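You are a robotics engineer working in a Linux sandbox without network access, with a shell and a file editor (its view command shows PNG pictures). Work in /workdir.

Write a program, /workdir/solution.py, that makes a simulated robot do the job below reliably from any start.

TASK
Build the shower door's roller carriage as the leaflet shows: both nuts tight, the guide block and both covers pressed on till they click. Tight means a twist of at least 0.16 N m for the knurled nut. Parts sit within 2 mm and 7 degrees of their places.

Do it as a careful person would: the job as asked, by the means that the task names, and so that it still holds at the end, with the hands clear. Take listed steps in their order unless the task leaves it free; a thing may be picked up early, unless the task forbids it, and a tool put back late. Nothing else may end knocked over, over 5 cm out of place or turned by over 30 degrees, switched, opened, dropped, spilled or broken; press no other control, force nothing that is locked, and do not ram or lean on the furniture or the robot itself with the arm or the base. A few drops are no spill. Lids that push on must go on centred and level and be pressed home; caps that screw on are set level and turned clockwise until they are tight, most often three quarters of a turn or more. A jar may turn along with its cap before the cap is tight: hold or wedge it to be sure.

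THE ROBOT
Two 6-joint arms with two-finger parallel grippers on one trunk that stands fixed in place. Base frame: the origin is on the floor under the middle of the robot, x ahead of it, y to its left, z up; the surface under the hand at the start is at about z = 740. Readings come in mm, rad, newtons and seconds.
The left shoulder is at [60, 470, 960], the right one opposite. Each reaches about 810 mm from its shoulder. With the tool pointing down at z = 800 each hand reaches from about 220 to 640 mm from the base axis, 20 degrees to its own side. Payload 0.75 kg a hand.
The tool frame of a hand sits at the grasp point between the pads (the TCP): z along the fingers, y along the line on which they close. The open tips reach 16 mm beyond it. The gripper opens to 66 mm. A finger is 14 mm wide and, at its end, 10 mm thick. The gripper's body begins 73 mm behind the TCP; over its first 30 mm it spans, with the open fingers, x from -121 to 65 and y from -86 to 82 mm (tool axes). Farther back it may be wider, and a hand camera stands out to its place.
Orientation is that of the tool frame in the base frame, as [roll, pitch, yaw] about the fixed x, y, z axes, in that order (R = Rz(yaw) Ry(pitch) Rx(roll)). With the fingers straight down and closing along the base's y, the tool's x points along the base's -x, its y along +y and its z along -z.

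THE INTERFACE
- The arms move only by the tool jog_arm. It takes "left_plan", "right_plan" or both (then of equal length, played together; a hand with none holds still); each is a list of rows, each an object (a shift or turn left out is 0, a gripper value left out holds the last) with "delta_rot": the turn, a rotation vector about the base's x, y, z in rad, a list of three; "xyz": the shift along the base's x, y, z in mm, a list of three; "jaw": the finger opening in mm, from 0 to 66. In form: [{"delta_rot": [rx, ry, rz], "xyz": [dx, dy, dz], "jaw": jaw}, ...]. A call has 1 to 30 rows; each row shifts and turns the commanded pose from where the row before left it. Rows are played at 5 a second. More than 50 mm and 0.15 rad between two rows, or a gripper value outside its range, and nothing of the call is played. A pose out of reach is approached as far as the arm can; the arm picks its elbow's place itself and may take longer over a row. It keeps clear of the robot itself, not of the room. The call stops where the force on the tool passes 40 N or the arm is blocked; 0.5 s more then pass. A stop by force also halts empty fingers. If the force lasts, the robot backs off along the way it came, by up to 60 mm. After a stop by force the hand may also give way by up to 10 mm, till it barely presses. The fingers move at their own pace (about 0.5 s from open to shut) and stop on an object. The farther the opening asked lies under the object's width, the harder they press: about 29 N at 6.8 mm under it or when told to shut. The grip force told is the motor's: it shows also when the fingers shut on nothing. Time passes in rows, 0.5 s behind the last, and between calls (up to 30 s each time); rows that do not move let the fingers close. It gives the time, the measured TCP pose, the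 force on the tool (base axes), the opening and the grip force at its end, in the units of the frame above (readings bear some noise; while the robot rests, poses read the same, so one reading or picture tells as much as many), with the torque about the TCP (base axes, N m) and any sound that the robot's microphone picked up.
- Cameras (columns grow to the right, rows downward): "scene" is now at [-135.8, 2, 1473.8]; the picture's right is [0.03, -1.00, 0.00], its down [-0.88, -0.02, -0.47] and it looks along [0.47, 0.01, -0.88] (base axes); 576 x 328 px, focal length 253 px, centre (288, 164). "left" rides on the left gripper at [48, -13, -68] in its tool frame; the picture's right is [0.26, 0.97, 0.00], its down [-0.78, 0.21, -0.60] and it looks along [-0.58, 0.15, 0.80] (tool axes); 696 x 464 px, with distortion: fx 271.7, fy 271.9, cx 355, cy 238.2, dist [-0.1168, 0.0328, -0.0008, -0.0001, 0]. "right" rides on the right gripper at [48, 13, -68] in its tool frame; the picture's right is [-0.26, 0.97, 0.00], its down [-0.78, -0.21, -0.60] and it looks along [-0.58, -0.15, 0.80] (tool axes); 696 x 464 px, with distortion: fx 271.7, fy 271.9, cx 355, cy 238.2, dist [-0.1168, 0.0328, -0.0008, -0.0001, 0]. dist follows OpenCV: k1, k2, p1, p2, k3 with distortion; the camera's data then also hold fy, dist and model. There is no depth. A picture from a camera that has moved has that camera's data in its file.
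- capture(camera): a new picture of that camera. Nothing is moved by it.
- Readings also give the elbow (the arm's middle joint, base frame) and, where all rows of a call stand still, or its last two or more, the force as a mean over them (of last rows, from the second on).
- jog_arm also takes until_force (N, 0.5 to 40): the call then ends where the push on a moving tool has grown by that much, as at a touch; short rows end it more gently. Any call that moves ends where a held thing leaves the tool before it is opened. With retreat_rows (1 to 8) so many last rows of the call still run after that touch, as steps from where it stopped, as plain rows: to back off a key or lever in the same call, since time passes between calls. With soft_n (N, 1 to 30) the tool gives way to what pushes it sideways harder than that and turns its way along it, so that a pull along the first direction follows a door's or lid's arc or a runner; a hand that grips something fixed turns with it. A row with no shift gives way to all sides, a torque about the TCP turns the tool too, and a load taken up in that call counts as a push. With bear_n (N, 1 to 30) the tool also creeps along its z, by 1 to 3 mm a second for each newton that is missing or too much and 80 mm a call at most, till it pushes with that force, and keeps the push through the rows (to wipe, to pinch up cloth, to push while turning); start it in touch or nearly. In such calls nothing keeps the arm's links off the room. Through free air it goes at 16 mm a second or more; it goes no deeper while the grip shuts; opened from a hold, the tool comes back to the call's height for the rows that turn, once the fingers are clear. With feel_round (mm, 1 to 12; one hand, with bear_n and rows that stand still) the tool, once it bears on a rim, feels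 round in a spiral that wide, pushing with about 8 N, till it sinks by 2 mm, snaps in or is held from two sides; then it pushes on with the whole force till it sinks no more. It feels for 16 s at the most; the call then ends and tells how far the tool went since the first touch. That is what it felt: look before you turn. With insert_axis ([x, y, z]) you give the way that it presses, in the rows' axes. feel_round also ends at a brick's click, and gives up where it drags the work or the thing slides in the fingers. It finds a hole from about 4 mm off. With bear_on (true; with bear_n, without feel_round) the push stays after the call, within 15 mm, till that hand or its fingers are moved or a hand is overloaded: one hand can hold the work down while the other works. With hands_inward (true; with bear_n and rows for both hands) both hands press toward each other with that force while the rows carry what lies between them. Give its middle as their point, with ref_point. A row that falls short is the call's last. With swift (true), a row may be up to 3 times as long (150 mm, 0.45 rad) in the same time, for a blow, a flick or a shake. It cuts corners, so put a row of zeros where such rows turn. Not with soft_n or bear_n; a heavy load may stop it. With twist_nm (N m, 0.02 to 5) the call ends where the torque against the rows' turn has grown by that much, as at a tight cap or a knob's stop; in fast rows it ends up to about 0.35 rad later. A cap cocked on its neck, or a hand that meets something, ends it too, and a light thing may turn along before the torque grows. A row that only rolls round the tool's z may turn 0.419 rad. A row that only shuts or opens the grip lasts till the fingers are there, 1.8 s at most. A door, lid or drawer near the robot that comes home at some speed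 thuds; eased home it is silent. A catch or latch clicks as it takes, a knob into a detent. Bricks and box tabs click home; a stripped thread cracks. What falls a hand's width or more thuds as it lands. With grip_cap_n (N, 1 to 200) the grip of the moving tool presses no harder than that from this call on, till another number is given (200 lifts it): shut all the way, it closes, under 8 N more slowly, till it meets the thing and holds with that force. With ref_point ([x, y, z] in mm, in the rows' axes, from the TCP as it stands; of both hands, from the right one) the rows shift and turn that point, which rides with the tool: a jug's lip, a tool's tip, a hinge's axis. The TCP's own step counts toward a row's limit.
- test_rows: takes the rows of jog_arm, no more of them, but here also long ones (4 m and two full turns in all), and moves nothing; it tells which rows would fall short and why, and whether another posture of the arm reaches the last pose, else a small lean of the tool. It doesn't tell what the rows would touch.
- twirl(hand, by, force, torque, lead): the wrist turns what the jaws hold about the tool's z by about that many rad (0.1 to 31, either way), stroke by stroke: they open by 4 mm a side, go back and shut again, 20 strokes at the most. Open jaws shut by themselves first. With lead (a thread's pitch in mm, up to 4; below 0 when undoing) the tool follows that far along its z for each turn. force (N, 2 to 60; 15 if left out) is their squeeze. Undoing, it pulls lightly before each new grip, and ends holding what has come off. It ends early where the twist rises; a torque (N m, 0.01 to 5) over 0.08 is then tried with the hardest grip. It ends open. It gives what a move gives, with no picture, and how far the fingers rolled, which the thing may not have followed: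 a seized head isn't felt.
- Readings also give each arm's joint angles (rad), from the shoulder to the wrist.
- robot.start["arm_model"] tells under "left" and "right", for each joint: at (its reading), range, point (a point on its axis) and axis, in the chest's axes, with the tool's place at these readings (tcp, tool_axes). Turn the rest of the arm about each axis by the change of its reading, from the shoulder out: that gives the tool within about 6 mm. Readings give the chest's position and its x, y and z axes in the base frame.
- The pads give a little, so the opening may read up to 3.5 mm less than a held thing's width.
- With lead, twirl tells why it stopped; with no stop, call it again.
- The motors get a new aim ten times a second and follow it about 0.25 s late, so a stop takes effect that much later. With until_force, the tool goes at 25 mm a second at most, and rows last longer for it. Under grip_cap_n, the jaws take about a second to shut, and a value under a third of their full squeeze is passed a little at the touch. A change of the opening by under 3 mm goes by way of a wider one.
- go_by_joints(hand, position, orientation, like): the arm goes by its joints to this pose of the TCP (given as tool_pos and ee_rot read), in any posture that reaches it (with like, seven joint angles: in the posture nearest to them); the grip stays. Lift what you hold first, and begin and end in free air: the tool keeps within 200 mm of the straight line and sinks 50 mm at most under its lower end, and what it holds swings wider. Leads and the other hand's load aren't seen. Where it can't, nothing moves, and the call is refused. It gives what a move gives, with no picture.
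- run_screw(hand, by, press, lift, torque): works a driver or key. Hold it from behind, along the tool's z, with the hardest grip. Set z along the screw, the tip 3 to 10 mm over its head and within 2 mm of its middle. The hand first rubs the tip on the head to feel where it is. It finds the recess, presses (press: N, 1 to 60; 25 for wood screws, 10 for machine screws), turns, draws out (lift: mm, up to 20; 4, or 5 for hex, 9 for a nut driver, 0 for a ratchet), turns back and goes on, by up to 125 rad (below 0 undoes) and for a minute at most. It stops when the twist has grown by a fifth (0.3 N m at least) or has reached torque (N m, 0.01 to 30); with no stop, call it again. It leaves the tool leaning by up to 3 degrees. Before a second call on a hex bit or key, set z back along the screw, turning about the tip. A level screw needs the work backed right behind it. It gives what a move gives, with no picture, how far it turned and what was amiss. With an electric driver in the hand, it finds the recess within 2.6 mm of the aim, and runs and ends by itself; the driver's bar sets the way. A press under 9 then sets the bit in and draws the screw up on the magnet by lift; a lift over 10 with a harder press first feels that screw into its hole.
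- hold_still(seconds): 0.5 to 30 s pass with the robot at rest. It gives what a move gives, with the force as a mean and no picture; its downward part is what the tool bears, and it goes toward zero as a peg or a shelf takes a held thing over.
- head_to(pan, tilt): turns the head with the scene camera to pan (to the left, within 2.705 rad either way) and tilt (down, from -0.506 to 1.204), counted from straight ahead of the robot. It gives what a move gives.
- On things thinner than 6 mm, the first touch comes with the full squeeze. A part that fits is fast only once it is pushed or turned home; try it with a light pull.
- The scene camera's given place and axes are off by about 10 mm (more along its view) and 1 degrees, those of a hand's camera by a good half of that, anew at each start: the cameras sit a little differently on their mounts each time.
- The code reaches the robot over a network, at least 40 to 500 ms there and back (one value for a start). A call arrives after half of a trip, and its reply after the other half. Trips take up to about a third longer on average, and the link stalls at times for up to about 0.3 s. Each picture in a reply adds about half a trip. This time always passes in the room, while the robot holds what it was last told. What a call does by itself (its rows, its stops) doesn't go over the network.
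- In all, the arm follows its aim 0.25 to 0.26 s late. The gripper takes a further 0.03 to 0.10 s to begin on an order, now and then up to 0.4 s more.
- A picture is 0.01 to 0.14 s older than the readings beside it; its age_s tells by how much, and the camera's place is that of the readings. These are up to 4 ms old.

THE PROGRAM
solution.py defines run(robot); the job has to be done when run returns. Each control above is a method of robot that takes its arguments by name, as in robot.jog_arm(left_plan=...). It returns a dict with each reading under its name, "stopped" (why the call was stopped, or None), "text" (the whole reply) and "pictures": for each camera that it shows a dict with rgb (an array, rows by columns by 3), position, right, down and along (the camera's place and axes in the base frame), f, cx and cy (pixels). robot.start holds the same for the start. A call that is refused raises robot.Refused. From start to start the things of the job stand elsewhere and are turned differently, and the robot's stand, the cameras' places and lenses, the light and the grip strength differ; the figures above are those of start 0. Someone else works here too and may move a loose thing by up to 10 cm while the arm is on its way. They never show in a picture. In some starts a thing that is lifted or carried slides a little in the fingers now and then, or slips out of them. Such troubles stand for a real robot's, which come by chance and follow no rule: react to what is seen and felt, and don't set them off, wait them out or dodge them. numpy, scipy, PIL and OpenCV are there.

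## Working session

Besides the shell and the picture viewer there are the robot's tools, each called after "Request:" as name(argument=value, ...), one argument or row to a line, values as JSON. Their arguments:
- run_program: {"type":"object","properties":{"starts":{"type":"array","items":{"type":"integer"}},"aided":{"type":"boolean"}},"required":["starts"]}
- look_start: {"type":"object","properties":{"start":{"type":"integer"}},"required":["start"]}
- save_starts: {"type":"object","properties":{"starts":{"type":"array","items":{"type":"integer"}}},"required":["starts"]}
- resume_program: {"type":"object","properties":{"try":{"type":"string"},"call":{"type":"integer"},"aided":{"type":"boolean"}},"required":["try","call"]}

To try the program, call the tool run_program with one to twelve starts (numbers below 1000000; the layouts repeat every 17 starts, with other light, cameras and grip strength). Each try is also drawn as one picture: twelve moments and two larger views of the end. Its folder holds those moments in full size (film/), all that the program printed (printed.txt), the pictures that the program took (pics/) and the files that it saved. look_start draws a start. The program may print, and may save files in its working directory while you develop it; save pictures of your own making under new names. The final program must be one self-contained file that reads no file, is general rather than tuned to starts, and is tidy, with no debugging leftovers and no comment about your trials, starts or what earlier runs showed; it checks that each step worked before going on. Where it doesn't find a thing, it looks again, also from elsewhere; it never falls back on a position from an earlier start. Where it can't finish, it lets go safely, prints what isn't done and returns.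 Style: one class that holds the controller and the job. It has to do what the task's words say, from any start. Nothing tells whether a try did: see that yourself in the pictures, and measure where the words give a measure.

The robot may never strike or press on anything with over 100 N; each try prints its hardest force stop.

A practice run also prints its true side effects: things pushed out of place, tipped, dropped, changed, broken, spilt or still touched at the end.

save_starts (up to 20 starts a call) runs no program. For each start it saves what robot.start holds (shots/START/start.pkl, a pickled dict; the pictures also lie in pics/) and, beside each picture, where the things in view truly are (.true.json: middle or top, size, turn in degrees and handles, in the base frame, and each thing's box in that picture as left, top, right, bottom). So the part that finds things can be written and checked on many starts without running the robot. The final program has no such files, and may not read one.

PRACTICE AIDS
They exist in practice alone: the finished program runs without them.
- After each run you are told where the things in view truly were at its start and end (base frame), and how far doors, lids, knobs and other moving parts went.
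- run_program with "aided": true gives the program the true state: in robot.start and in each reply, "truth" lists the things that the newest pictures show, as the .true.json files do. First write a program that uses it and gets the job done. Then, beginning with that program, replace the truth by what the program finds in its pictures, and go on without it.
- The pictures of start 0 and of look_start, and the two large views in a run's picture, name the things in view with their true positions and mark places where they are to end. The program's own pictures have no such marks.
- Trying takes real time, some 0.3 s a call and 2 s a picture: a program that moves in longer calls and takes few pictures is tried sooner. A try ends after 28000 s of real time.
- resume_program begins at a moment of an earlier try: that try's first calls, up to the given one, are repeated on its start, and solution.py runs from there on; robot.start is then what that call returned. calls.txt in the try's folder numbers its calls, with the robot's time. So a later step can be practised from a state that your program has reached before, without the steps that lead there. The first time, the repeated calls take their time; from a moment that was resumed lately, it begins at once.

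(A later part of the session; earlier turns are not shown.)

```bash
cd /workdir; grep -v -E "^\[[0-9]+\] (settle|held|spot)" runs/021_start0/printed.txt | cut -c1-210
```

```text
[53] survey t 111.8 plate [ 359.76 -118.06] 158.8 votes 8.81 [('nut', 469, 76, 1.3), ('ring', 530, -82, 2.0), ('block', 698, 112, 0.2), ('bearing', 336, 57, 1.5), ('cover', 473, 134, 0.7), ('cover', 461, 222, 0
[53] checkpoint ==== block t=111.8
[53] plan block right [ 351.84 -397.43] yaw 0.53 lean 0.00 gap 66.1 -> (0.0, -16.9) yaw 0.32 gap 6.0
[60] shut True [ 3.1   0.   27.14] w 21.1 g 25.6
[63] plate ['m0.82 s0.94', 'm0.83 s0.94'] [-0.35 -0.57 -0.46  0.16 -0.17  0.16]
[67]   peck off [-0.79 -0.11 -7.23] Fz 5.2 true [-1.06 -1.78] foot 15 tilt 1 plate [364.0, -115.0] 159.0
[67] enter block True 2
[68] heard: snap
[68]   press 4.0 at [-0.99 -0.8   9.55] Fz 12.8 w 21.3 true [-0.06  0.22] foot 10 tilt 1 plate [363.0, -117.0] 159.0
[72] plate ['m0.82 s1.00', 'm0.82 s1.00'] [-1.18 -2.   -0.06  0.05 -0.21 -0.03]
[72] INSPECT block True -> True true [-0.06 -0.78] foot 10 tilt 0 plate [363.0, -117.0] 159.0
[72] checkpoint ==== ring t=175.5
[72] plan ring right [ 483.8  -227.24] yaw 0.00 lean 0.00 gap 33.5 -> (52.0, 0.0) yaw 0.00 gap 7.2
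[78] shut True [ 3.31 -0.   17.48] w 18.6 g 24.8
[81] plate ['m0.70 s1.00', 'm0.70 s1.00'] [ 0.46  0.03 -0.73  0.13  0.03 -0.21]
[87]   peck off [-1.05 -0.55 -6.2 ] Fz 5.6 true [-0.45 -1.64] foot 49 tilt 2 plate [363.0, -117.0] 159.0
[87] enter ring True 4
[88]   press 2.0 at [-0.8  -1.34 37.47] Fz 3.1 w 18.6 true [-0.45 -2.64] foot 36 tilt 1 plate [363.0, -117.0] 159.0
[89]   press 2.0 at [-0.7  -0.41 26.91] Fz 4.3 w 18.6 true [-0.45 -1.64] foot 26 tilt 1 plate [363.0, -117.0] 159.0
[90]   press 2.0 at [-0.75 -0.35 16.42] Fz 4.3 w 18.6 true [-0.45 -1.64] foot 16 tilt 1 plate [363.0, -117.0] 159.0
[91]   press 2.0 at [-0.36 -0.13 10.99] Fz 12.2 w 18.6 true [-0.45 -0.64] foot 10 tilt 1 plate [363.0, -117.0] 159.0
[92]   press 2.0 at [-0.36 -0.03 10.99] Fz 12.4 w 18.6 true [-0.45 -0.64] foot 10 tilt 1 plate [363.0, -117.0] 159.0
[96] plate ['m0.69 s0.91', 'm0.69 s0.91'] [-0.63 -0.1   0.96  0.15  0.12  0.27]
[96] INSPECT ring True -> True true [-0.45 -0.64] foot 10 tilt 0 plate [363.0, -117.0] 159.0
[96] checkpoint ==== ring t=214.1
[96] plan ring right [530.87 -82.6 ] yaw 0.00 lean 0.12 gap 22.4 -> [ 526.02 -204.  ] yaw 0.00 gap 22.8
[98] new parts [('ring', array([715.22, 112.54]), 0.08)]
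[105] shut True [ 1.07  0.   18.42] w 18.7 g 27.5
[113] checkpoint ==== ring t=245.2
[113] plan ring right [ 526.26 -203.9 ] yaw 0.00 lean 0.00 gap 22.0 -> (-52.0, 0.0) yaw 0.26 gap 7.2
[119] shut True [ 4.04 -0.   18.13] w 19.0 g 26.4
[122] plate ['m0.79 s0.76', 'm0.79 s0.76'] [-0.05  0.09 -0.02 -0.15 -0.05 -0.16]
[126]   peck off [-1.12 -0.89 -6.  ] Fz 4.6 true [-1.55 -1.36] foot 49 tilt 1 plate [363.0, -117.0] 159.0
[126] enter ring True 2
[127]   press 2.0 at [-1.23 -0.72 38.94] Fz 4.4 w 19.0 true [-1.55 -1.36] foot 38 tilt 1 plate [363.0, -117.0] 159.0
[128]   press 2.0 at [-0.3  -0.14 32.17] Fz 8.6 w 19.0 true [-0.55 -0.36] foot 32 tilt 1 plate [363.0, -117.0] 159.0
[129]   press 2.0 at [-1.04 -1.38 21.34] Fz 3.1 w 19.0 true [-0.55 -1.36] foot 21 tilt 1 plate [362.0, -117.0] 159.0
[130]   press 2.0 at [-1.09 -1.48 10.32] Fz 8.1 w 19.0 true [-0.55 -1.36] foot 10 tilt 1 plate [362.0, -117.0] 159.0
[131]   press 2.0 at [-1.09 -1.48 10.32] Fz 12.3 w 19.0 true [-0.55 -1.36] foot 10 tilt 1 plate [362.0, -117.0] 159.0
[135] plate ['m0.80 s0.98', 'm0.80 s0.98'] [-0.66 -1.09  0.51 -0.01 -0.05 -0.55]
[135] INSPECT ring True -> True true [ 0.45 -1.36] foot 10 tilt 0 plate [362.0, -117.0] 159.0
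[135] checkpoint ==== bearing t=279.9
[135] plan bearing right [ 499.94 -130.2 ] yaw 0.00 lean 0.00 gap 22.3 -> (52.0, 0.0) yaw -0.26 gap 13.9
[141] shut True [ 3.65 -0.   18.24] w 29.0 g 28.7
[144] plate ['m0.71 s0.90', 'm0.71 s0.90'] [-0.48  0.7   0.78  0.34  0.13  0.02]
[148]   peck off [-0.85 -1.65 -7.46] Fz 4.1 true [-1.45 -2.64] foot 49 tilt 1 plate [362.0, -117.0] 159.0
[148] enter bearing True 2
[149]   press 2.0 at [-0.81 -1.35 35.91] Fz 3.3 w 29.0 true [-1.45 -2.64] foot 37 tilt 0 plate [362.0, -117.0] 159.0
[150]   press 2.0 at [ 0.2  -0.77 24.27] Fz 3.4 w 29.0 true [-0.45 -1.64] foot 25 tilt 0 plate [362.0, -117.0] 159.0
[151]   press 2.0 at [ 0.47 -0.77 18.96] Fz 8.2 w 29.0 true [-0.45 -1.64] foot 20 tilt 0 plate [362.0, -117.0] 159.0
[152]   press 2.0 at [ 0.48 -0.67 18.96] Fz 9.6 w 29.0 true [-0.45 -1.64] foot 20 tilt 0 plate [362.0, -117.0] 159.0
[156] plate ['m0.73 s0.68', 'm0.73 s0.68'] [ 1.54 -0.21 -0.32  0.57 -0.69 -0.37]
[156] INSPECT bearing True -> True true [ 0.55 -0.64] foot 20 tilt 0 plate [362.0, -117.0] 159.0
[156] checkpoint ==== bearing t=313.9
[156] plan bearing right [336.02  57.17] yaw 2.62 lean 0.00 gap 37.9 -> (-52.0, 0.0) yaw 1.05 gap 16.5
[164] shut True [ 1.85  0.   20.67] w 28.1 g 27.1
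[167] plate ['m0.76 s0.91', 'm0.76 s0.91'] [-1.01 -0.33  0.49  0.09 -0.23  0.22]
[171]   peck off [-1.3  -1.19 -7.78] Fz 3.2 true [-1.55 -2.36] foot 48 tilt 1 plate [362.0, -118.0] 159.0
[171] enter bearing True 2
[172]   press 2.0 at [-1.4  -0.5  34.74] Fz 2.6 w 28.1 true [-1.55 -1.36] foot 34 tilt 1 plate [362.0, -118.0] 159.0
[173]   press 2.0 at [-0.14 -0.28 22.87] Fz 3.3 w 28.1 true [-0.55 -1.36] foot 23 tilt 1 plate [362.0, -118.0] 159.0
[174]   press 2.0 at [-0.1  -0.08 19.85] Fz 9.9 w 28.1 true [-0.55 -1.36] foot 20 tilt 1 plate [362.0, -118.0] 159.0
[178] plate ['m0.74 s0.54', 'm0.74 s0.54'] [-0.42 -0.34  2.03 -0.13 -0.18 -0.75]
[178] INSPECT bearing True -> True true [-0.55 -1.36] foot 20 tilt 0 plate [362.0, -118.0] 159.0
[178] checkpoint ==== wheel t=356.8
[187] new parts [('wheel', array([452.01,   4.92]), 0.55), ('cover', array([709.91,  61.48]), 0.09)]
[187] plan wheel right [ 373.26 -246.42] yaw 0.00 lean 0.00 gap 37.8 -> (52.0, 0.0) yaw -0.52 gap 14.8
[194] shut True [ 4.74  0.   17.31] w 55.2 g 26.2
[197] plate ['m0.66 s0.51', 'm0.64 s0.51'] [ 0.81  1.43 -0.95  0.9  -0.51  0.99]
[203]   peck off [-1.37 -1.86 -7.77] Fz 3.8 true [-0.45 -1.64] foot 25 tilt 2 plate [362.0, -118.0] 159.0
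[203] enter wheel True 4
[204]   press 2.0 at [-0.24 -0.58 19.54] Fz 15.5 w 55.2 true [0.55 0.36] foot 18 tilt 2 plate [362.0, -118.0] 159.0
[205]   press 2.0 at [-0.24 -0.43 19.5 ] Fz 17.8 w 55.2 true [0.55 0.36] foot 18 tilt 2 plate [362.0, -118.0] 159.0
[206]   wiggle off [  0.01   0.18 -14.75]
[207]   press 4.0 at [-0.08  0.09 19.16] Fz 19.2 w 55.2 true [0.55 0.36] foot 18 tilt 1 plate [362.0, -118.0] 159.0
[208]   wiggle off [ -0.07   0.12 -14.78]
[212] plate ['m0.63 s0.81', 'm0.63 s0.81'] [ 0.4  -0.7  -0.7   0.43 -0.41 -0.58]
[212] INSPECT wheel True -> True true [0.55 0.36] foot 19 tilt 0 plate [362.0, -118.0] 159.0
[212] checkpoint ==== wheel t=422.4
[212] plan wheel left [452.01   4.92] yaw 0.00 lean 0.12 gap 16.6 -> [346.02   0.  ] yaw 0.00 gap 37.1
[220] shut True [ 2.92  0.   17.9 ] w 54.0 g 25.9
[228] checkpoint ==== wheel t=454.7
[228] plan wheel right [348.57  -0.43] yaw 0.00 lean 0.00 gap 38.3 -> (-52.0, 0.0) yaw 1.05 gap 12.8
[237] shut True [ 2.59 -0.   19.15] w 55.3 g 27.1
[240] plate ['m0.67 s0.88', 'm0.67 s0.88'] [-0.86 -0.37 -0.33 -0.06 -0.34  0.01]
[244]   peck off [-0.68 -0.56 -6.45] Fz 3.8 true [-1.55 -1.36] foot 27 tilt 1 plate [362.0, -118.0] 159.0
[244] enter wheel True 2
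[245]   press 2.0 at [-0.32 -0.66 18.81] Fz 10.0 w 55.3 true [-1.21 -0.52] foot 18 tilt 1 plate [362.0, -118.0] 158.0
[246]   press 2.0 at [-0.32 -0.66 18.71] Fz 10.6 w 55.3 true [-1.21 -0.52] foot 18 tilt 1 plate [362.0, -118.0] 158.0
[250] plate ['m0.63 s0.59', 'm0.63 s0.59'] [-0.31 -0.12  0.44 -0.34 -0.22 -0.3 ]
[250] INSPECT wheel True -> True true [-0.21 -0.52] foot 19 tilt 0 plate [362.0, -118.0] 158.0
[250] checkpoint ==== nut t=494.4
[250] plan nut right [ 442.63 -336.72] yaw 0.00 lean 0.00 gap 75.5 -> (52.0, 0.0) yaw -0.26 gap 15.7
[256] shut True [ 4.14 -0.   21.64] w 26.8 g 29.1
[259] plate ['m0.55 s0.81', 'm0.55 s0.81'] [ 0.33  0.14 -0.49  0.   -0.2   0.03]
[262]   peck off [-0.76 -1.   -5.54] Fz 4.0 true [-0.79 -1.48] foot 50 tilt 0 plate [362.0, -118.0] 158.0
[262] enter nut True 1
[263]   press 2.0 at [-0.58 -1.06 42.41] Fz 10.8 w 26.8 true [-0.45 -0.64] foot 42 tilt 0 plate [362.0, -118.0] 159.0
[264]   press 1.5 at [-0.58 -1.06 42.41] Fz 9.1 w 26.8 true [-0.45 -0.64] foot 42 tilt 0 plate [362.0, -118.0] 159.0
[265] stroke False foot 41.6 [0.12] [-1.08 -0.05 41.6 ] true [-0.45 -0.64] foot 41 tilt 0 plate [362.0, -118.0] 159.0
[269] plate ['m0.58 s0.57', 'm0.58 s0.57'] [ 0.72 -0.3  -0.7   0.58 -0.31  0.01]
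[271] shut True [ 3.59  0.   16.18] w 26.4 g 28.4
[272]   press 1.5 at [-0.51  0.04 42.06] Fz 14.6 w 26.4 true [-0.45 -0.64] foot 41 tilt 0 plate [362.0, -118.0] 159.0
[277] stroke False foot 40.6 [0.07, 0.14, 0.06, -0.01, 0.06] [-2.87 -4.31 40.06] true [-0.14 -1.79] foot 40 tilt 0 plate [360.0, -120.0] 160.0
[281] plate ['m0.57 s0.49', 'm0.57 s0.49'] [ 0.92  1.66 -0.9   0.81 -0.14  1.69]
[283] shut True [ 4.2   0.   15.57] w 26.0 g 26.1
[284]   press 1.5 at [-2.5  -3.85 40.97] Fz 13.5 w 26.0 true [-0.14 -1.79] foot 40 tilt 0 plate [360.0, -120.0] 160.0
[286] stroke False foot 39.6 [0.04, 0.12] [-4.77 -7.38 39.56] true [-0.55 -0.07] foot 40 tilt 1 plate [359.0, -123.0] 162.0
[290] plate ['m0.59 s0.50', 'm0.59 s0.49'] [ 0.33 -0.02 -0.84  0.57  0.    2.29]
[292] shut True [ 5.73  0.   16.44] w 27.1 g 27.9
[293]   press 1.5 at [-5.35 -8.86 39.97] Fz 9.6 w 27.1 true [-0.55 -1.07] foot 39 tilt 0 plate [359.0, -123.0] 162.0
[301] stroke False foot 38.6 [0.01, 0.25, 0.16, 0.1, 0.11, 0.04, 0.11, 0.03] [-9.52 -8.27 36.97] true [-0.55 -1.07] foot 38 tilt 0 plate [355.0, -123.0] 162.0
[305] plate ['m0.57 s0.47', 'm0.57 s0.47'] [ 0.69 -0.74 -1.22  0.4  -0.08  0.09]
[307] shut True [ 5.32  0.   20.28] w 26.9 g 28.8
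[308]   press 1.5 at [-9.4  -7.92 38.79] Fz 11.7 w 26.9 true [-0.55 -1.07] foot 38 tilt 0 plate [355.0, -123.0] 162.0
[310] stroke False foot 37.6 [0.01, 0.08] [-13.4  -11.33  36.58] true [0.23 0.54] foot 38 tilt 4 plate [352.0, -126.0] 165.0
[314] plate ['m0.64 s0.47', 'm0.63 s0.47'] [ 0.97 -2.47 -1.42  0.37  0.26  2.63]
[316] shut True [ 4.91  0.   18.62] w 27.0 g 28.8
[317]   press 1.5 at [-13.19 -15.8   38.08] Fz 10.9 w 27.0 true [-0.77 -0.46] foot 37 tilt 0 plate [352.0, -128.0] 165.0
[319] stroke False foot 36.6 [0.02, 0.07] [-15.26 -16.29  37.67] true [-0.14  1.19] foot 37 tilt 6 plate [351.0, -129.0] 168.0
[323] plate [None, 'm0.67 s0.47'] [ 1.   -3.11 -0.81  0.47  0.18  2.44]
[325] shut True [ 6.94  0.   17.94] w 26.9 g 28.7
[326]   press 1.5 at [-15.09 -20.98  37.18] Fz 10.5 w 26.9 true [-0.33 -1.7 ] foot 36 tilt 0 plate [350.0, -131.0] 167.0
[334] stroke True foot 35.6 [0.0, 0.43, 0.3, 0.23, 0.24, 0.23, 0.15, 0.1] [-21.09 -20.44  35.76] true [-0.01 -0.33] foot 35 tilt 0 plate [344.0, -134.0] 164.0
[338] plate [None, 'm0.60 s0.99'] [-5.8  -2.5   0.03  0.1   0.08 -3.07]
[338] INSPECT nut True -> True true [-0.01 -0.33] foot 35 tilt 0 plate [344.0, -134.0] 164.0
[338] checkpoint ==== nut t=651.8
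[338] plan nut left [469.5   76.72] yaw -0.26 lean 0.00 gap 15.7 -> [370.02 -12.  ] yaw 0.00 gap 40.8
[345] shut True [ 3.73  0.   20.71] w 26.4 g 26.6
[353] checkpoint ==== nut t=684.2
[353] plan nut right [372.5  -11.97] yaw 0.00 lean 0.00 gap 46.4 -> (-52.0, 0.0) yaw 1.05 gap 17.5
[362] shut True [ 3.64  0.   20.72] w 26.8 g 28.5
[365] plate ['m0.60 s0.96', 'm0.60 s0.96'] [-0.3   0.07  0.54 -0.17 -0.04  0.05]
[369]   peck off [-0.2   0.57 -5.8 ] Fz 5.0 true [-0.99 -0.67] foot 51 tilt 1 plate [344.0, -134.0] 164.0
[369] enter nut True 2
[370]   press 2.0 at [ 0.12  0.05 40.78] Fz 7.9 w 26.8 true [-0.99 -1.67] foot 42 tilt 0 plate [344.0, -134.0] 164.0
[371]   press 1.5 at [ 0.12  0.05 40.78] Fz 8.6 w 26.8 true [-0.99 -1.67] foot 42 tilt 0 plate [344.0, -134.0] 164.0
[373] stroke False foot 41.3 [0.03, 0.08] [-1.43 -0.44 39.73] true [-0.73 -0.8 ] foot 41 tilt 0 plate [344.0, -134.0] 163.0
[377] plate ['m0.58 s0.65', 'm0.58 s0.65'] [ 0.68 -0.35 -0.05  0.27  0.23 -0.69]
[379] shut True [ 4.51  0.   16.11] w 26.7 g 29.0
[380]   press 1.5 at [-1.09 -0.71 40.63] Fz 7.3 w 26.7 true [ 0.27 -0.8 ] foot 41 tilt 0 plate [343.0, -134.0] 163.0
[385] stroke False foot 40.3 [0.0, 0.15, 0.09, 0.06, 0.07] [-3.87 -5.02 38.73] true [-0.17 -1.07] foot 40 tilt 1 plate [341.0, -137.0] 161.0
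[389] plate ['m0.55 s0.59', 'm0.56 s0.60'] [ 0.92  0.96  0.1   0.47  0.01 -2.12]
[392] shut True [ 4.76  0.   18.61] w 26.7 g 26.5
[393]   press 1.5 at [-3.48 -5.8  39.33] Fz 6.2 w 26.5 true [-0.17 -1.07] foot 40 tilt 0 plate [341.0, -137.0] 161.0
[395] stroke False foot 39.4 [0.04, 0.11] [-7.12 -8.94 38.51] true [-0.21  0.48] foot 40 tilt 2 plate [339.0, -140.0] 158.0
[399] plate ['m0.60 s0.53', 'm0.61 s0.53'] [ 0.98 -0.51 -0.21  0.19 -0.21 -3.01]
[402] shut True [ 4.77  0.   19.06] w 27.4 g 28.2
[403]   press 1.5 at [ -7.19 -11.78  38.63] Fz 8.8 w 27.4 true [-0.21 -0.52] foot 39 tilt 0 plate [339.0, -141.0] 158.0
[405] stroke False foot 38.4 [-0.01, 0.04] [-10.84 -14.28  36.49] true [-0.5  -0.85] foot 38 tilt 2 plate [337.0, -143.0] 156.0
[409] plate ['m0.54 s0.48', 'm0.54 s0.48'] [ 0.94 -0.77 -0.59  0.48 -0.05 -2.48]
[411] shut True [ 5.67 -0.   18.33] w 27.1 g 29.0
[412]   press 1.5 at [-10.58 -17.58  37.57] Fz 7.3 w 27.1 true [-0.13 -1.02] foot 38 tilt 0 plate [337.0, -144.0] 155.0
[414] stroke False foot 37.4 [0.08, 0.07] [-14.61 -19.7   35.72] true [-0.33 -0.39] foot 38 tilt 3 plate [335.0, -146.0] 153.0
[418] plate ['m0.54 s0.48', 'm0.58 s0.48'] [ 2.45 -1.4  -0.1   0.01 -0.33 -2.99]
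[420] shut True [ 7.39 -0.   19.95] w 26.9 g 28.4
[421]   press 1.5 at [-13.16 -23.84  36.56] Fz 7.1 w 26.9 true [ 0.09 -0.59] foot 37 tilt 0 plate [334.0, -148.0] 152.0
[423] stroke False foot 36.4 [0.04, 0.07] [-18.04 -25.44  35.1 ] true [-0.57  0.78] foot 37 tilt 5 plate [333.0, -150.0] 149.0
[427] plate [None, 'm0.60 s0.47'] [ 1.94 -2.59 -0.51 -0.1  -0.81 -3.12]
[429] shut True [ 7.61 -0.   21.12] w 27.1 g 29.1
[430]   press 1.5 at [-17.3  -30.67  35.57] Fz 11.7 w 27.1 true [-0.57 -1.22] foot 36 tilt 0 plate [332.0, -152.0] 149.0
[435] stroke False foot 35.4 [0.01, 0.11, 0.1, 0.1, 0.03] [-22.88 -31.37  34.48] true [-0.11  0.08] foot 36 tilt 6 plate [330.0, -153.0] 146.0
[439] plate [None, 'm0.59 s0.45'] [ 2.55 -3.03 -0.08 -0.09 -0.64 -3.72]
[442] shut True [10.4 -0.  20.9] w 26.9 g 28.9
[443]   press 1.5 at [-21.65 -38.69  34.71] Fz 5.6 w 26.9 true [-0.6  -1.17] foot 35 tilt 0 plate [329.0, -157.0] 145.0
[458] stroke True foot 34.6 [0.04, 0.05, 0.07, 0.04, 0.11, 0.12, 0.07, 0.12, 0.51, 0.46, 0.25, 0.37, 0.47, 0.29, 0.38] [-29.15 -45.99  36.11] true [-0.83  0.42] foot 35 tilt 4 plate [326.0, -158.0] 140.0
[459] STOPPED stopped in row 2 (right hand): the held thing left the tool; the commanded pose is now the measured one
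[463] plate ['m0.52 s0.54', 'm0.69 s0.53'] [-2.29  1.57  1.05  0.56 -1.14 -3.78]
[463] INSPECT nut True -> True true [-0.98 -0.99] foot 34 tilt 0 plate [326.0, -156.0] 142.0
[463] checkpoint ==== cover t=877.6
[463] plan cover left [473.72 134.46] yaw 0.00 lean 0.00 gap 30.8 -> [346.02   0.  ] yaw 0.00 gap 50.0
[466] new parts [('ring', array([723.6 ,  63.84]), 0.1)]
[472] shut True [ 3.91 -0.   24.41] w 33.9 g 25.5
[480] checkpoint ==== cover t=911.6
[480] plan cover right [347.94  -0.99] yaw 0.00 lean 0.00 gap 59.0 -> (52.0, 0.0) yaw -0.52 gap 14.1
[487] shut True [ 3.83  0.   23.39] w 34.2 g 26.4
[490] plate ['m0.71 s0.98', 'm0.71 s0.98'] [-0.63 -1.33 -0.17 -0.31 -0.43 -0.12]
[494]   peck off [-0.41 -0.34 -5.53] Fz 3.8 true [-1.02 -1.01] foot 42 tilt 0 plate [326.0, -156.0] 142.0
[494] enter cover True 2
[495] heard: snap
[495]   press 4.0 at [ 0.13  0.37 39.08] Fz 20.0 w 34.1 true [-1.02 -1.01] foot 39 tilt 0 plate [326.0, -156.0] 142.0
[499] plate ['m0.68 s0.61', 'm0.68 s0.61'] [-0.1  -0.69  0.71 -0.45 -0.08  0.02]
[499] INSPECT cover True -> True true [-1.02 -1.01] foot 39 tilt 0 plate [326.0, -156.0] 142.0
[499] checkpoint ==== cover t=945.0
[499] plan cover left [461.71 222.86] yaw 0.00 lean 0.00 gap 80.0 -> [346.02   0.  ] yaw 0.00 gap 40.0
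[508] shut True [ 3.69 -0.   26.61] w 34.1 g 26.7
[516] checkpoint ==== cover t=977.2
[516] plan cover right [348.53   0.49] yaw 0.00 lean 0.00 gap 59.0 -> (-52.0, 0.0) yaw 0.00 gap 11.5
[525] shut True [ 2.69 -0.   24.35] w 34.2 g 25.5
[528] plate ['m0.67 s0.81', 'm0.67 s0.81'] [-0.06  1.04 -0.09  0.29 -0.53  0.18]
[532]   peck off [ 2.21  0.43 -0.36] Fz 14.0 true [2.02 0.01] foot 46 tilt 4 plate [326.0, -156.0] 142.0
[532]   wiggle off [ 2.21  0.43 -0.36]
[536]   peck off [-0.55 -0.04 -7.19] Fz 3.7 true [-0.98 -0.99] foot 39 tilt 5 plate [326.0, -156.0] 142.0
[536] enter cover True 6
[537] heard: snap
[537]   press 4.0 at [-0.4   0.08 38.11] Fz 17.9 w 34.2 true [-0.98 -0.99] foot 38 tilt 1 plate [326.0, -156.0] 142.0
[541] plate ['m0.67 s0.97', 'm0.66 s0.97'] [-0.12  0.12  0.24  0.1  -0.49 -0.16]
[541] INSPECT cover True -> True true [-0.98 -0.99] foot 39 tilt 0 plate [326.0, -156.0] 142.0
The carriage is built.
calls 542 cpu 141
```

View /workdir/runs/021_start0/film.png

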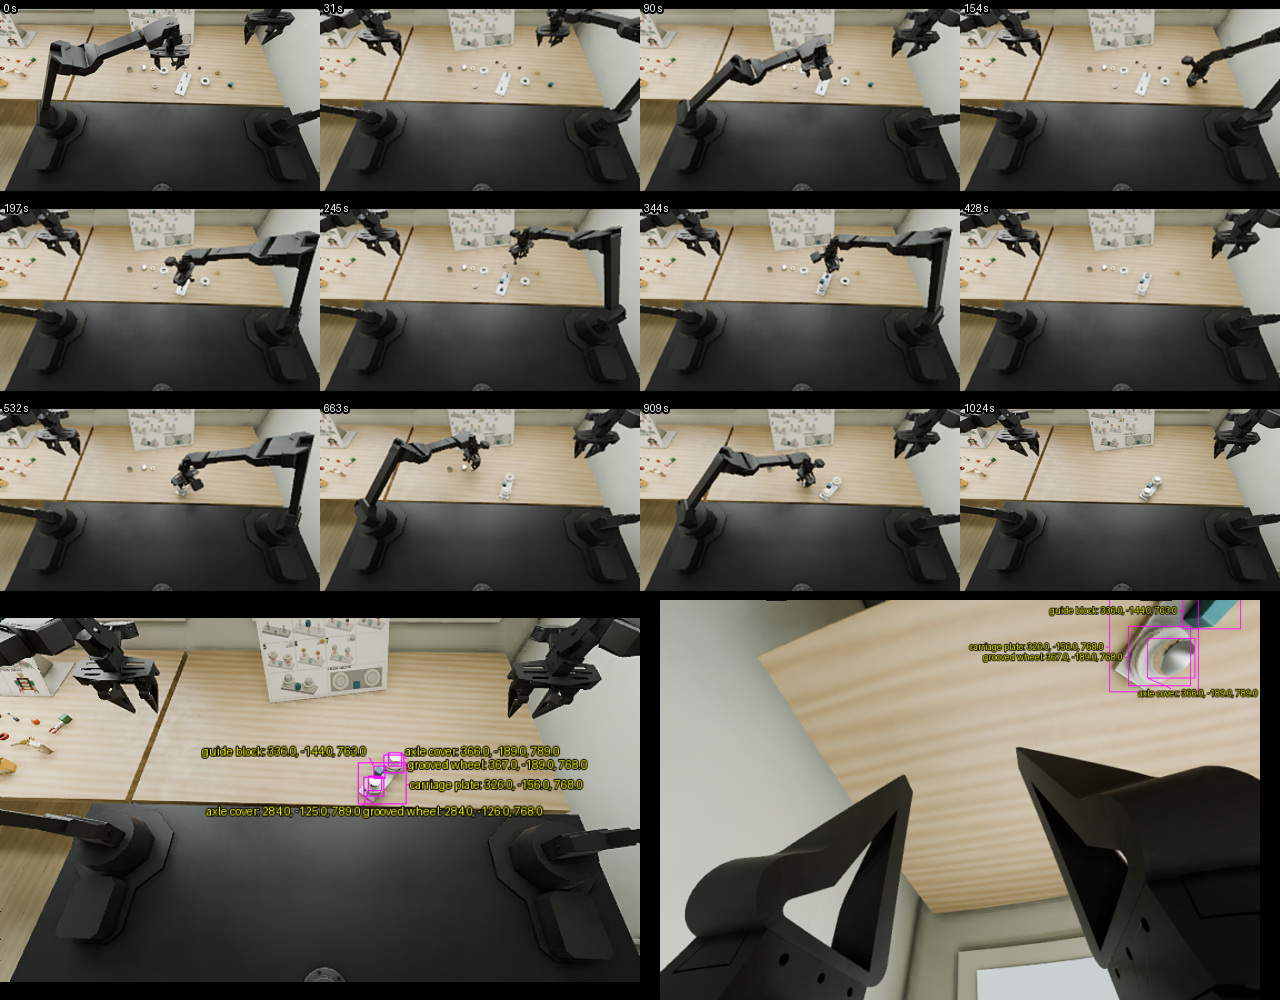

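```bash
cd /workdir; grep -E "stroke|shut|INSPECT|heard|STOPP|plan |enter|checkpoint" runs/021_start1/printed.txt | cut -c1-200 | awk '/==== nut/{f=1} f' ; echo; echo ======== 10; grep -v -E "^\[[0-9]+\] (settle|held|spot)" runs/021_start10/printed.txt | cut -c1-200 | awk '/==== nut/{f=1} f' | head -120
```

```text
[238] checkpoint ==== nut t=542.4
[238] plan nut left [429.33 159.99] yaw 0.52 lean 0.00 gap 22.4 -> (-52.0, 0.0) yaw 1.31 gap 15.7
[246] shut True [ 3.57  0.   21.42] w 26.9 g 32.0
[253] enter nut True 2
[257] stroke False foot 41.3 [0.01, 0.08] [ 0.95  1.4  39.51] true [1.19 0.03] foot 41 tilt 0 plate [345.0, 72.0] -92.0
[264] shut True [ 2.43  0.   18.31] w 26.8 g 33.3
[267] stroke False foot 40.3 [-0.02, -0.01] [ 0.91  1.33 38.84] true [0.19 0.03] foot 40 tilt 0 plate [345.0, 72.0] -92.0
[274] shut True [ 3.07  0.   17.56] w 26.2 g 32.4
[277] stroke False foot 39.3 [0.12, 0.11] [-0.58  3.34 36.92] true [1.09 0.01] foot 39 tilt 0 plate [343.0, 74.0] -91.0
[283] shut True [ 3.95 -0.   17.47] w 27.0 g 31.9
[286] stroke False foot 38.3 [0.08, 0.06] [-3.4   5.44 35.54] true [1. 0.] foot 38 tilt 0 plate [341.0, 76.0] -90.0
[292] shut True [ 4.56  0.   17.9 ] w 26.4 g 31.3
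[295] stroke False foot 37.3 [0.09, 0.07] [-5.8   8.09 35.25] true [1. 0.] foot 37 tilt 2 plate [339.0, 79.0] -90.0
[301] shut True [ 4.45  0.   18.79] w 26.9 g 31.6
[304] stroke False foot 36.3 [0.09, 0.08] [-4.   11.43 33.85] true [0.09 0.01] foot 36 tilt 0 plate [339.0, 82.0] -91.0
[310] shut True [ 4.37  0.   19.79] w 26.7 g 33.0
[319] stroke False foot 35.4 [0.09, 0.14, 0.03, 0.09, 0.06, 0.12, 0.1, 0.07] [-3.79 14.81 32.89] true [1.09 0.01] foot 35 tilt 0 plate [339.0, 85.0] -91.0
[325] shut True [ 5.52 -0.   20.96] w 26.9 g 32.7
[339] stroke True foot 34.7 [0.04, 0.03, 0.12, 0.07, 0.13, 0.09, 0.14, 0.05, 0.11, 0.21, 0.24, 0.26, 0.32] [-8.33 20.28 33.12] true [1. 0.] foot 35 tilt 1 plate [337.0, 88.0] -90.0
[343] INSPECT nut True -> True true [1. 0.] foot 34 tilt 0 plate [336.0, 88.0] -90.0
[343] checkpoint ==== nut t=757.7
[343] plan nut right [344.3  -89.71] yaw 0.00 lean 0.00 gap 48.5 -> (52.0, 0.0) yaw -1.57 gap 16.5
[350] shut True [ 2.89 -0.   19.18] w 26.6 g 31.8
[358] enter nut True 3
[361] stroke False foot 41.9 [0.04] [-0.3   0.12 40.25] true [1. 0.] foot 42 tilt 0 plate [336.0, 88.0] -90.0
[367] shut True [ 3.83 -0.   16.25] w 26.7 g 32.1
[370] stroke False foot 40.9 [0.06, 0.11] [-3.11 -5.47 37.82] true [ 0.81 -0.03] foot 41 tilt 0 plate [334.0, 84.0] -92.0
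[376] shut True [ 4.55  0.   18.93] w 26.0 g 30.2
[379] stroke False foot 39.9 [0.03, 0.1] [-7.69 -8.25 35.91] true [ 0.72 -0.07] foot 40 tilt 0 plate [331.0, 80.0] -93.0
[385] shut True [ 4.83  0.   16.56] w 26.5 g 32.9
[388] stroke False foot 38.9 [0.02, 0.06] [-10.38 -12.1   35.91] true [ 0.63 -0.13] foot 39 tilt 1 plate [330.0, 75.0] -94.0
[394] shut True [ 5.46 -0.   17.1 ] w 26.9 g 32.8
[397] stroke False foot 37.9 [0.12, 0.12] [-15.77 -16.97  35.88] true [ 0.44 -0.28] foot 38 tilt 0 plate [327.0, 71.0] -96.0
[403] shut True [ 7.46  0.   18.32] w 26.9 g 33.3
[412] stroke False foot 36.9 [0.02, 0.25, 0.13, 0.11, 0.18, 0.12, 0.08, 0.12] [-22.31 -19.01  34.45] true [0.03 0.21] foot 37 tilt 0 plate [324.0, 68.0] -100.0
[418] shut True [ 7.39  0.   20.81] w 26.9 g 32.3
[427] stroke True foot 35.9 [0.01, 0.18, 0.16, 0.11, 0.26, 0.16, 0.19, 0.16] [-29.42 -20.6   32.67] true [1.46 0.23] foot 35 tilt 0 plate [321.0, 67.0] -105.0
[431] INSPECT nut True -> True true [ 1.46 -0.77] foot 36 tilt 0 plate [321.0, 68.0] -105.0
[431] checkpoint ==== cover t=940.7
[431] plan cover left [489.75 156.72] yaw 0.00 lean 0.00 gap 62.0 -> (-52.0, 0.0) yaw 1.05 gap 14.6
[439] shut True [ 3.52 -0.   26.91] w 33.9 g 30.8
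[447] enter cover True 3
[448] heard: snap
[452] INSPECT cover True -> True true [ 0.54 -0.23] foot 39 tilt 0 plate [321.0, 68.0] -105.0
[452] checkpoint ==== cover t=985.5
[452] plan cover left [272.01 118.97] yaw 0.52 lean 0.00 gap 15.2 -> (52.0, 0.0) yaw 0.26 gap 18.7
[458] shut True [ 3.13 -0.   25.37] w 34.2 g 30.2
[466] enter cover True 3
[467] heard: snap
[468] heard: pop
[471] INSPECT cover True -> True true [ 0.46 -0.77] foot 40 tilt 0 plate [320.0, 69.0] -105.0

======== 10
[241] checkpoint ==== nut t=524.8
[241] plan nut left [393.51  16.35] yaw 0.00 lean 0.00 gap 23.1 -> (52.0, 0.0) yaw 0.52 gap 19.3
[249] checkpoint ==== nut t=540.5
[249] plan nut left [393.42  16.81] yaw 0.00 lean 0.00 gap 23.4 -> (52.0, 0.0) yaw 0.52 gap 19.3
[256] shut True [ 1.91  0.   19.93] w 26.2 g 30.9
[259] plate ['m0.58 s0.74', 'm0.59 s0.74'] [ 0.04 -0.2   0.54  0.36  0.41 -0.33]
[263]   peck off [ 0.72 -0.13 -6.04] Fz 4.6 true [ 0.72 -0.07] foot 50 tilt 0 plate [254.0, 30.0] -93.0
[263] enter nut True 2
[264]   press 2.0 at [ 0.8  -0.22 41.58] Fz 8.9 w 26.2 true [ 0.63 -0.13] foot 42 tilt 0 plate [254.0, 31.0] -94.0
[265]   press 1.5 at [ 0.68 -0.27 41.67] Fz 3.2 w 26.2 true [ 0.63 -0.13] foot 42 tilt 0 plate [254.0, 31.0] -94.0
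[267] stroke False foot 41.4 [0.06, 0.06] [-1.93 -0.89 40.8 ] true [ 0.72 -0.07] foot 41 tilt 0 plate [254.0, 30.0] -93.0
[271] plate ['m0.57 s0.97', 'm0.58 s0.97'] [ 2.08  1.92  0.19  0.6  -0.13  0.01]
[274] shut True [ 3.24 -0.   18.03] w 26.9 g 31.9
[275]   press 1.5 at [-0.37  1.06 41.21] Fz 7.1 w 26.9 true [ 0.72 -0.07] foot 41 tilt 0 plate [254.0, 30.0] -93.0
[277] stroke False foot 40.4 [0.1, 0.08] [-4.77  5.22 38.61] true [ 1.53 -0.2 ] foot 40 tilt 0 plate [251.0, 35.0] -95.0
[281] plate ['m0.57 s0.96', 'm0.56 s0.96'] [ 2.65  0.28  0.16  0.57 -0.14 -1.4 ]
[283] shut True [ 4.53 -0.   18.31] w 26.3 g 31.3
[284]   press 1.5 at [-3.63  5.73 40.31] Fz 5.2 w 26.3 true [ 1.53 -0.2 ] foot 40 tilt 0 plate [251.0, 35.0] -95.0
[286] stroke False foot 39.5 [0.08, 0.1] [-6.74  9.8  37.02] true [1.44 0.72] foot 39 tilt 0 plate [250.0, 39.0] -96.0
[290] plate ['m0.56 s0.95', 'm0.57 s0.95'] [ 2.28  0.01  0.21  0.57 -0.07 -1.39]
[292] shut True [ 4.49 -0.   18.81] w 26.9 g 33.2
[293]   press 1.5 at [-5.55  9.83 39.03] Fz 10.6 w 26.9 true [ 1.44 -0.28] foot 39 tilt 0 plate [250.0, 39.0] -96.0
[298] stroke False foot 38.5 [0.14, -0.02, 0.08, 0.06, 0.1] [-0.01 17.52 35.99] true [ 0.64 -0.45] foot 39 tilt 1 plate [268.0, 45.0] -111.0
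[302] plate [None, None] None
[304] shut True [ 5.36 -0.   18.11] w 26.9 g 33.0
[305]   press 1.5 at [-0.02 17.48 38.1 ] Fz 12.0 w 26.9 true [ 1.64 -0.45] foot 38 tilt 0 plate [269.0, 45.0] -111.0
[307] stroke False foot 37.5 [0.05, 0.07] [ 7.71 22.53 38.52] true [ 0.56 -0.93] foot 38 tilt 3 plate [287.0, 44.0] -126.0
[311] plate [None, None] None
[314] shut True [ 6.49 -0.   19.01] w 27.1 g 31.9
[315]   press 1.5 at [ 7.49 22.47 37.22] Fz 13.1 w 27.1 true [ 0.83 -0.4 ] foot 37 tilt 0 plate [288.0, 44.0] -125.0
[323] stroke False foot 36.5 [0.11, 0.15, 0.12, 0.1, 0.07, 0.06, 0.06, 0.12] [13.78 28.03 35.98] true [ 0.11 -1.92] foot 36 tilt 0 plate [307.0, 37.0] -146.0
[327] plate [None, None] None
[329] shut True [ 7.72  0.   21.47] w 27.0 g 32.4
[330]   press 1.5 at [14.5  27.95 36.35] Fz 12.0 w 27.0 true [ 0.6  -0.17] foot 36 tilt 0 plate [308.0, 36.0] -145.0
[344] stroke True foot 35.7 [0.16, 0.15, 0.09, 0.11, 0.1, 0.04, 0.05, 0.34, 0.21, 0.27, 0.22, 0.17, 0.16, 0.16] [18.64 29.4  37.49] true [ 0.86 -3.21] foot 36 tilt 9 plate [317.0, 28.0] -160.0
[348] plate [None, 'm0.55 s0.48'] [ 8.4   5.66  1.35  0.24 -0.07 -7.02]
[348] INSPECT nut True -> True true [ 0.86 -1.21] foot 35 tilt 0 plate [315.0, 32.0] -160.0
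[348] checkpoint ==== nut t=727.8
[348] plan nut right [470.11 -76.84] yaw 0.00 lean 0.00 gap 13.5 -> [366.15  12.  ] yaw 0.00 gap 14.7
[360] shut True [ 4.26 -0.   21.84] w 26.1 g 32.2
[363] new parts [('cover', array([613.71, -84.85]), 0.13)]
[365] STOPPED stopped in row 9 (right hand): the force on the tool passed its limit at 40 N (the readings are from after the stop); the commanded pose is now the measured one
[369] checkpoint ==== nut t=777.9
[369] plan nut left [372.01  17.01] yaw 0.00 lean 0.00 gap 18.5 -> (-52.0, 0.0) yaw -0.26 gap 13.4
[372] checkpoint ==== nut t=786.4
[374] new parts [('nut', array([382.88, -18.65]), 0.34)]
[376] plan nut left [382.88 -18.65] yaw 0.00 lean 0.00 gap 15.2 -> (-52.0, 0.0) yaw -0.26 gap 13.4
[384] shut True [ 3.02  0.   19.81] w 26.3 g 30.7
[387] plate [None, None] None
[389] plate [None, None] None
[391] plate [None, None] None
[393] plate [None, None] None
[395] plate [None, None] None
[397] plate [None, None] None
[399] plate ['m0.42 s0.54', None] [ 3.2  -0.26  0.54  0.44  0.04 -3.59]
[406] checkpoint ==== nut t=871.8
[406] plan nut left [369.11  20.  ] yaw 0.00 lean 0.00 gap 16.5 -> (-52.0, 0.0) yaw 1.05 gap 14.2
[408] checkpoint ==== nut t=874.6
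[416] plan nut left [368.38  19.7 ] yaw 0.00 lean 0.00 gap 15.8 -> (-52.0, 0.0) yaw 1.05 gap 14.2
[418] checkpoint ==== nut t=906.5
[426] plan nut left [368.15  19.34] yaw 0.00 lean 0.00 gap 15.7 -> (-52.0, 0.0) yaw 1.05 gap 14.2
[428] checkpoint ==== nut t=937.9
[436] plan nut left [368.64  18.86] yaw 0.00 lean 0.00 gap 16.3 -> (-52.0, 0.0) yaw 1.05 gap 14.2
[438] checkpoint ==== nut t=970.0
[442] plan nut left [369.42  18.29] yaw 0.00 lean 0.00 gap 17.2 -> (-52.0, 0.0) yaw 1.05 gap 14.2
[444] checkpoint ==== nut t=983.6
[467] plan nut left [366.99  21.84] yaw 0.00 lean 0.00 gap 14.7 -> (-52.0, 0.0) yaw 1.05 gap 14.2
[469] checkpoint ==== nut t=1051.6
[477] plan nut left [368.03  19.72] yaw 0.00 lean 0.00 gap 15.5 -> (-52.0, 0.0) yaw 1.05 gap 14.2
[479] checkpoint ==== nut t=1082.9
[502] plan nut left [367.   21.7] yaw 0.00 lean 0.00 gap 14.8 -> (-52.0, 0.0) yaw 1.05 gap 14.2
[504] checkpoint ==== nut t=1149.1
[512] plan nut left [368.95  18.43] yaw 0.00 lean 0.00 gap 16.7 -> (-52.0, 0.0) yaw 1.05 gap 14.2
Stopped: a nut could not be fitted. Not fitted: 1 x nut, 2 x cover.
calls 515 cpu 218
```

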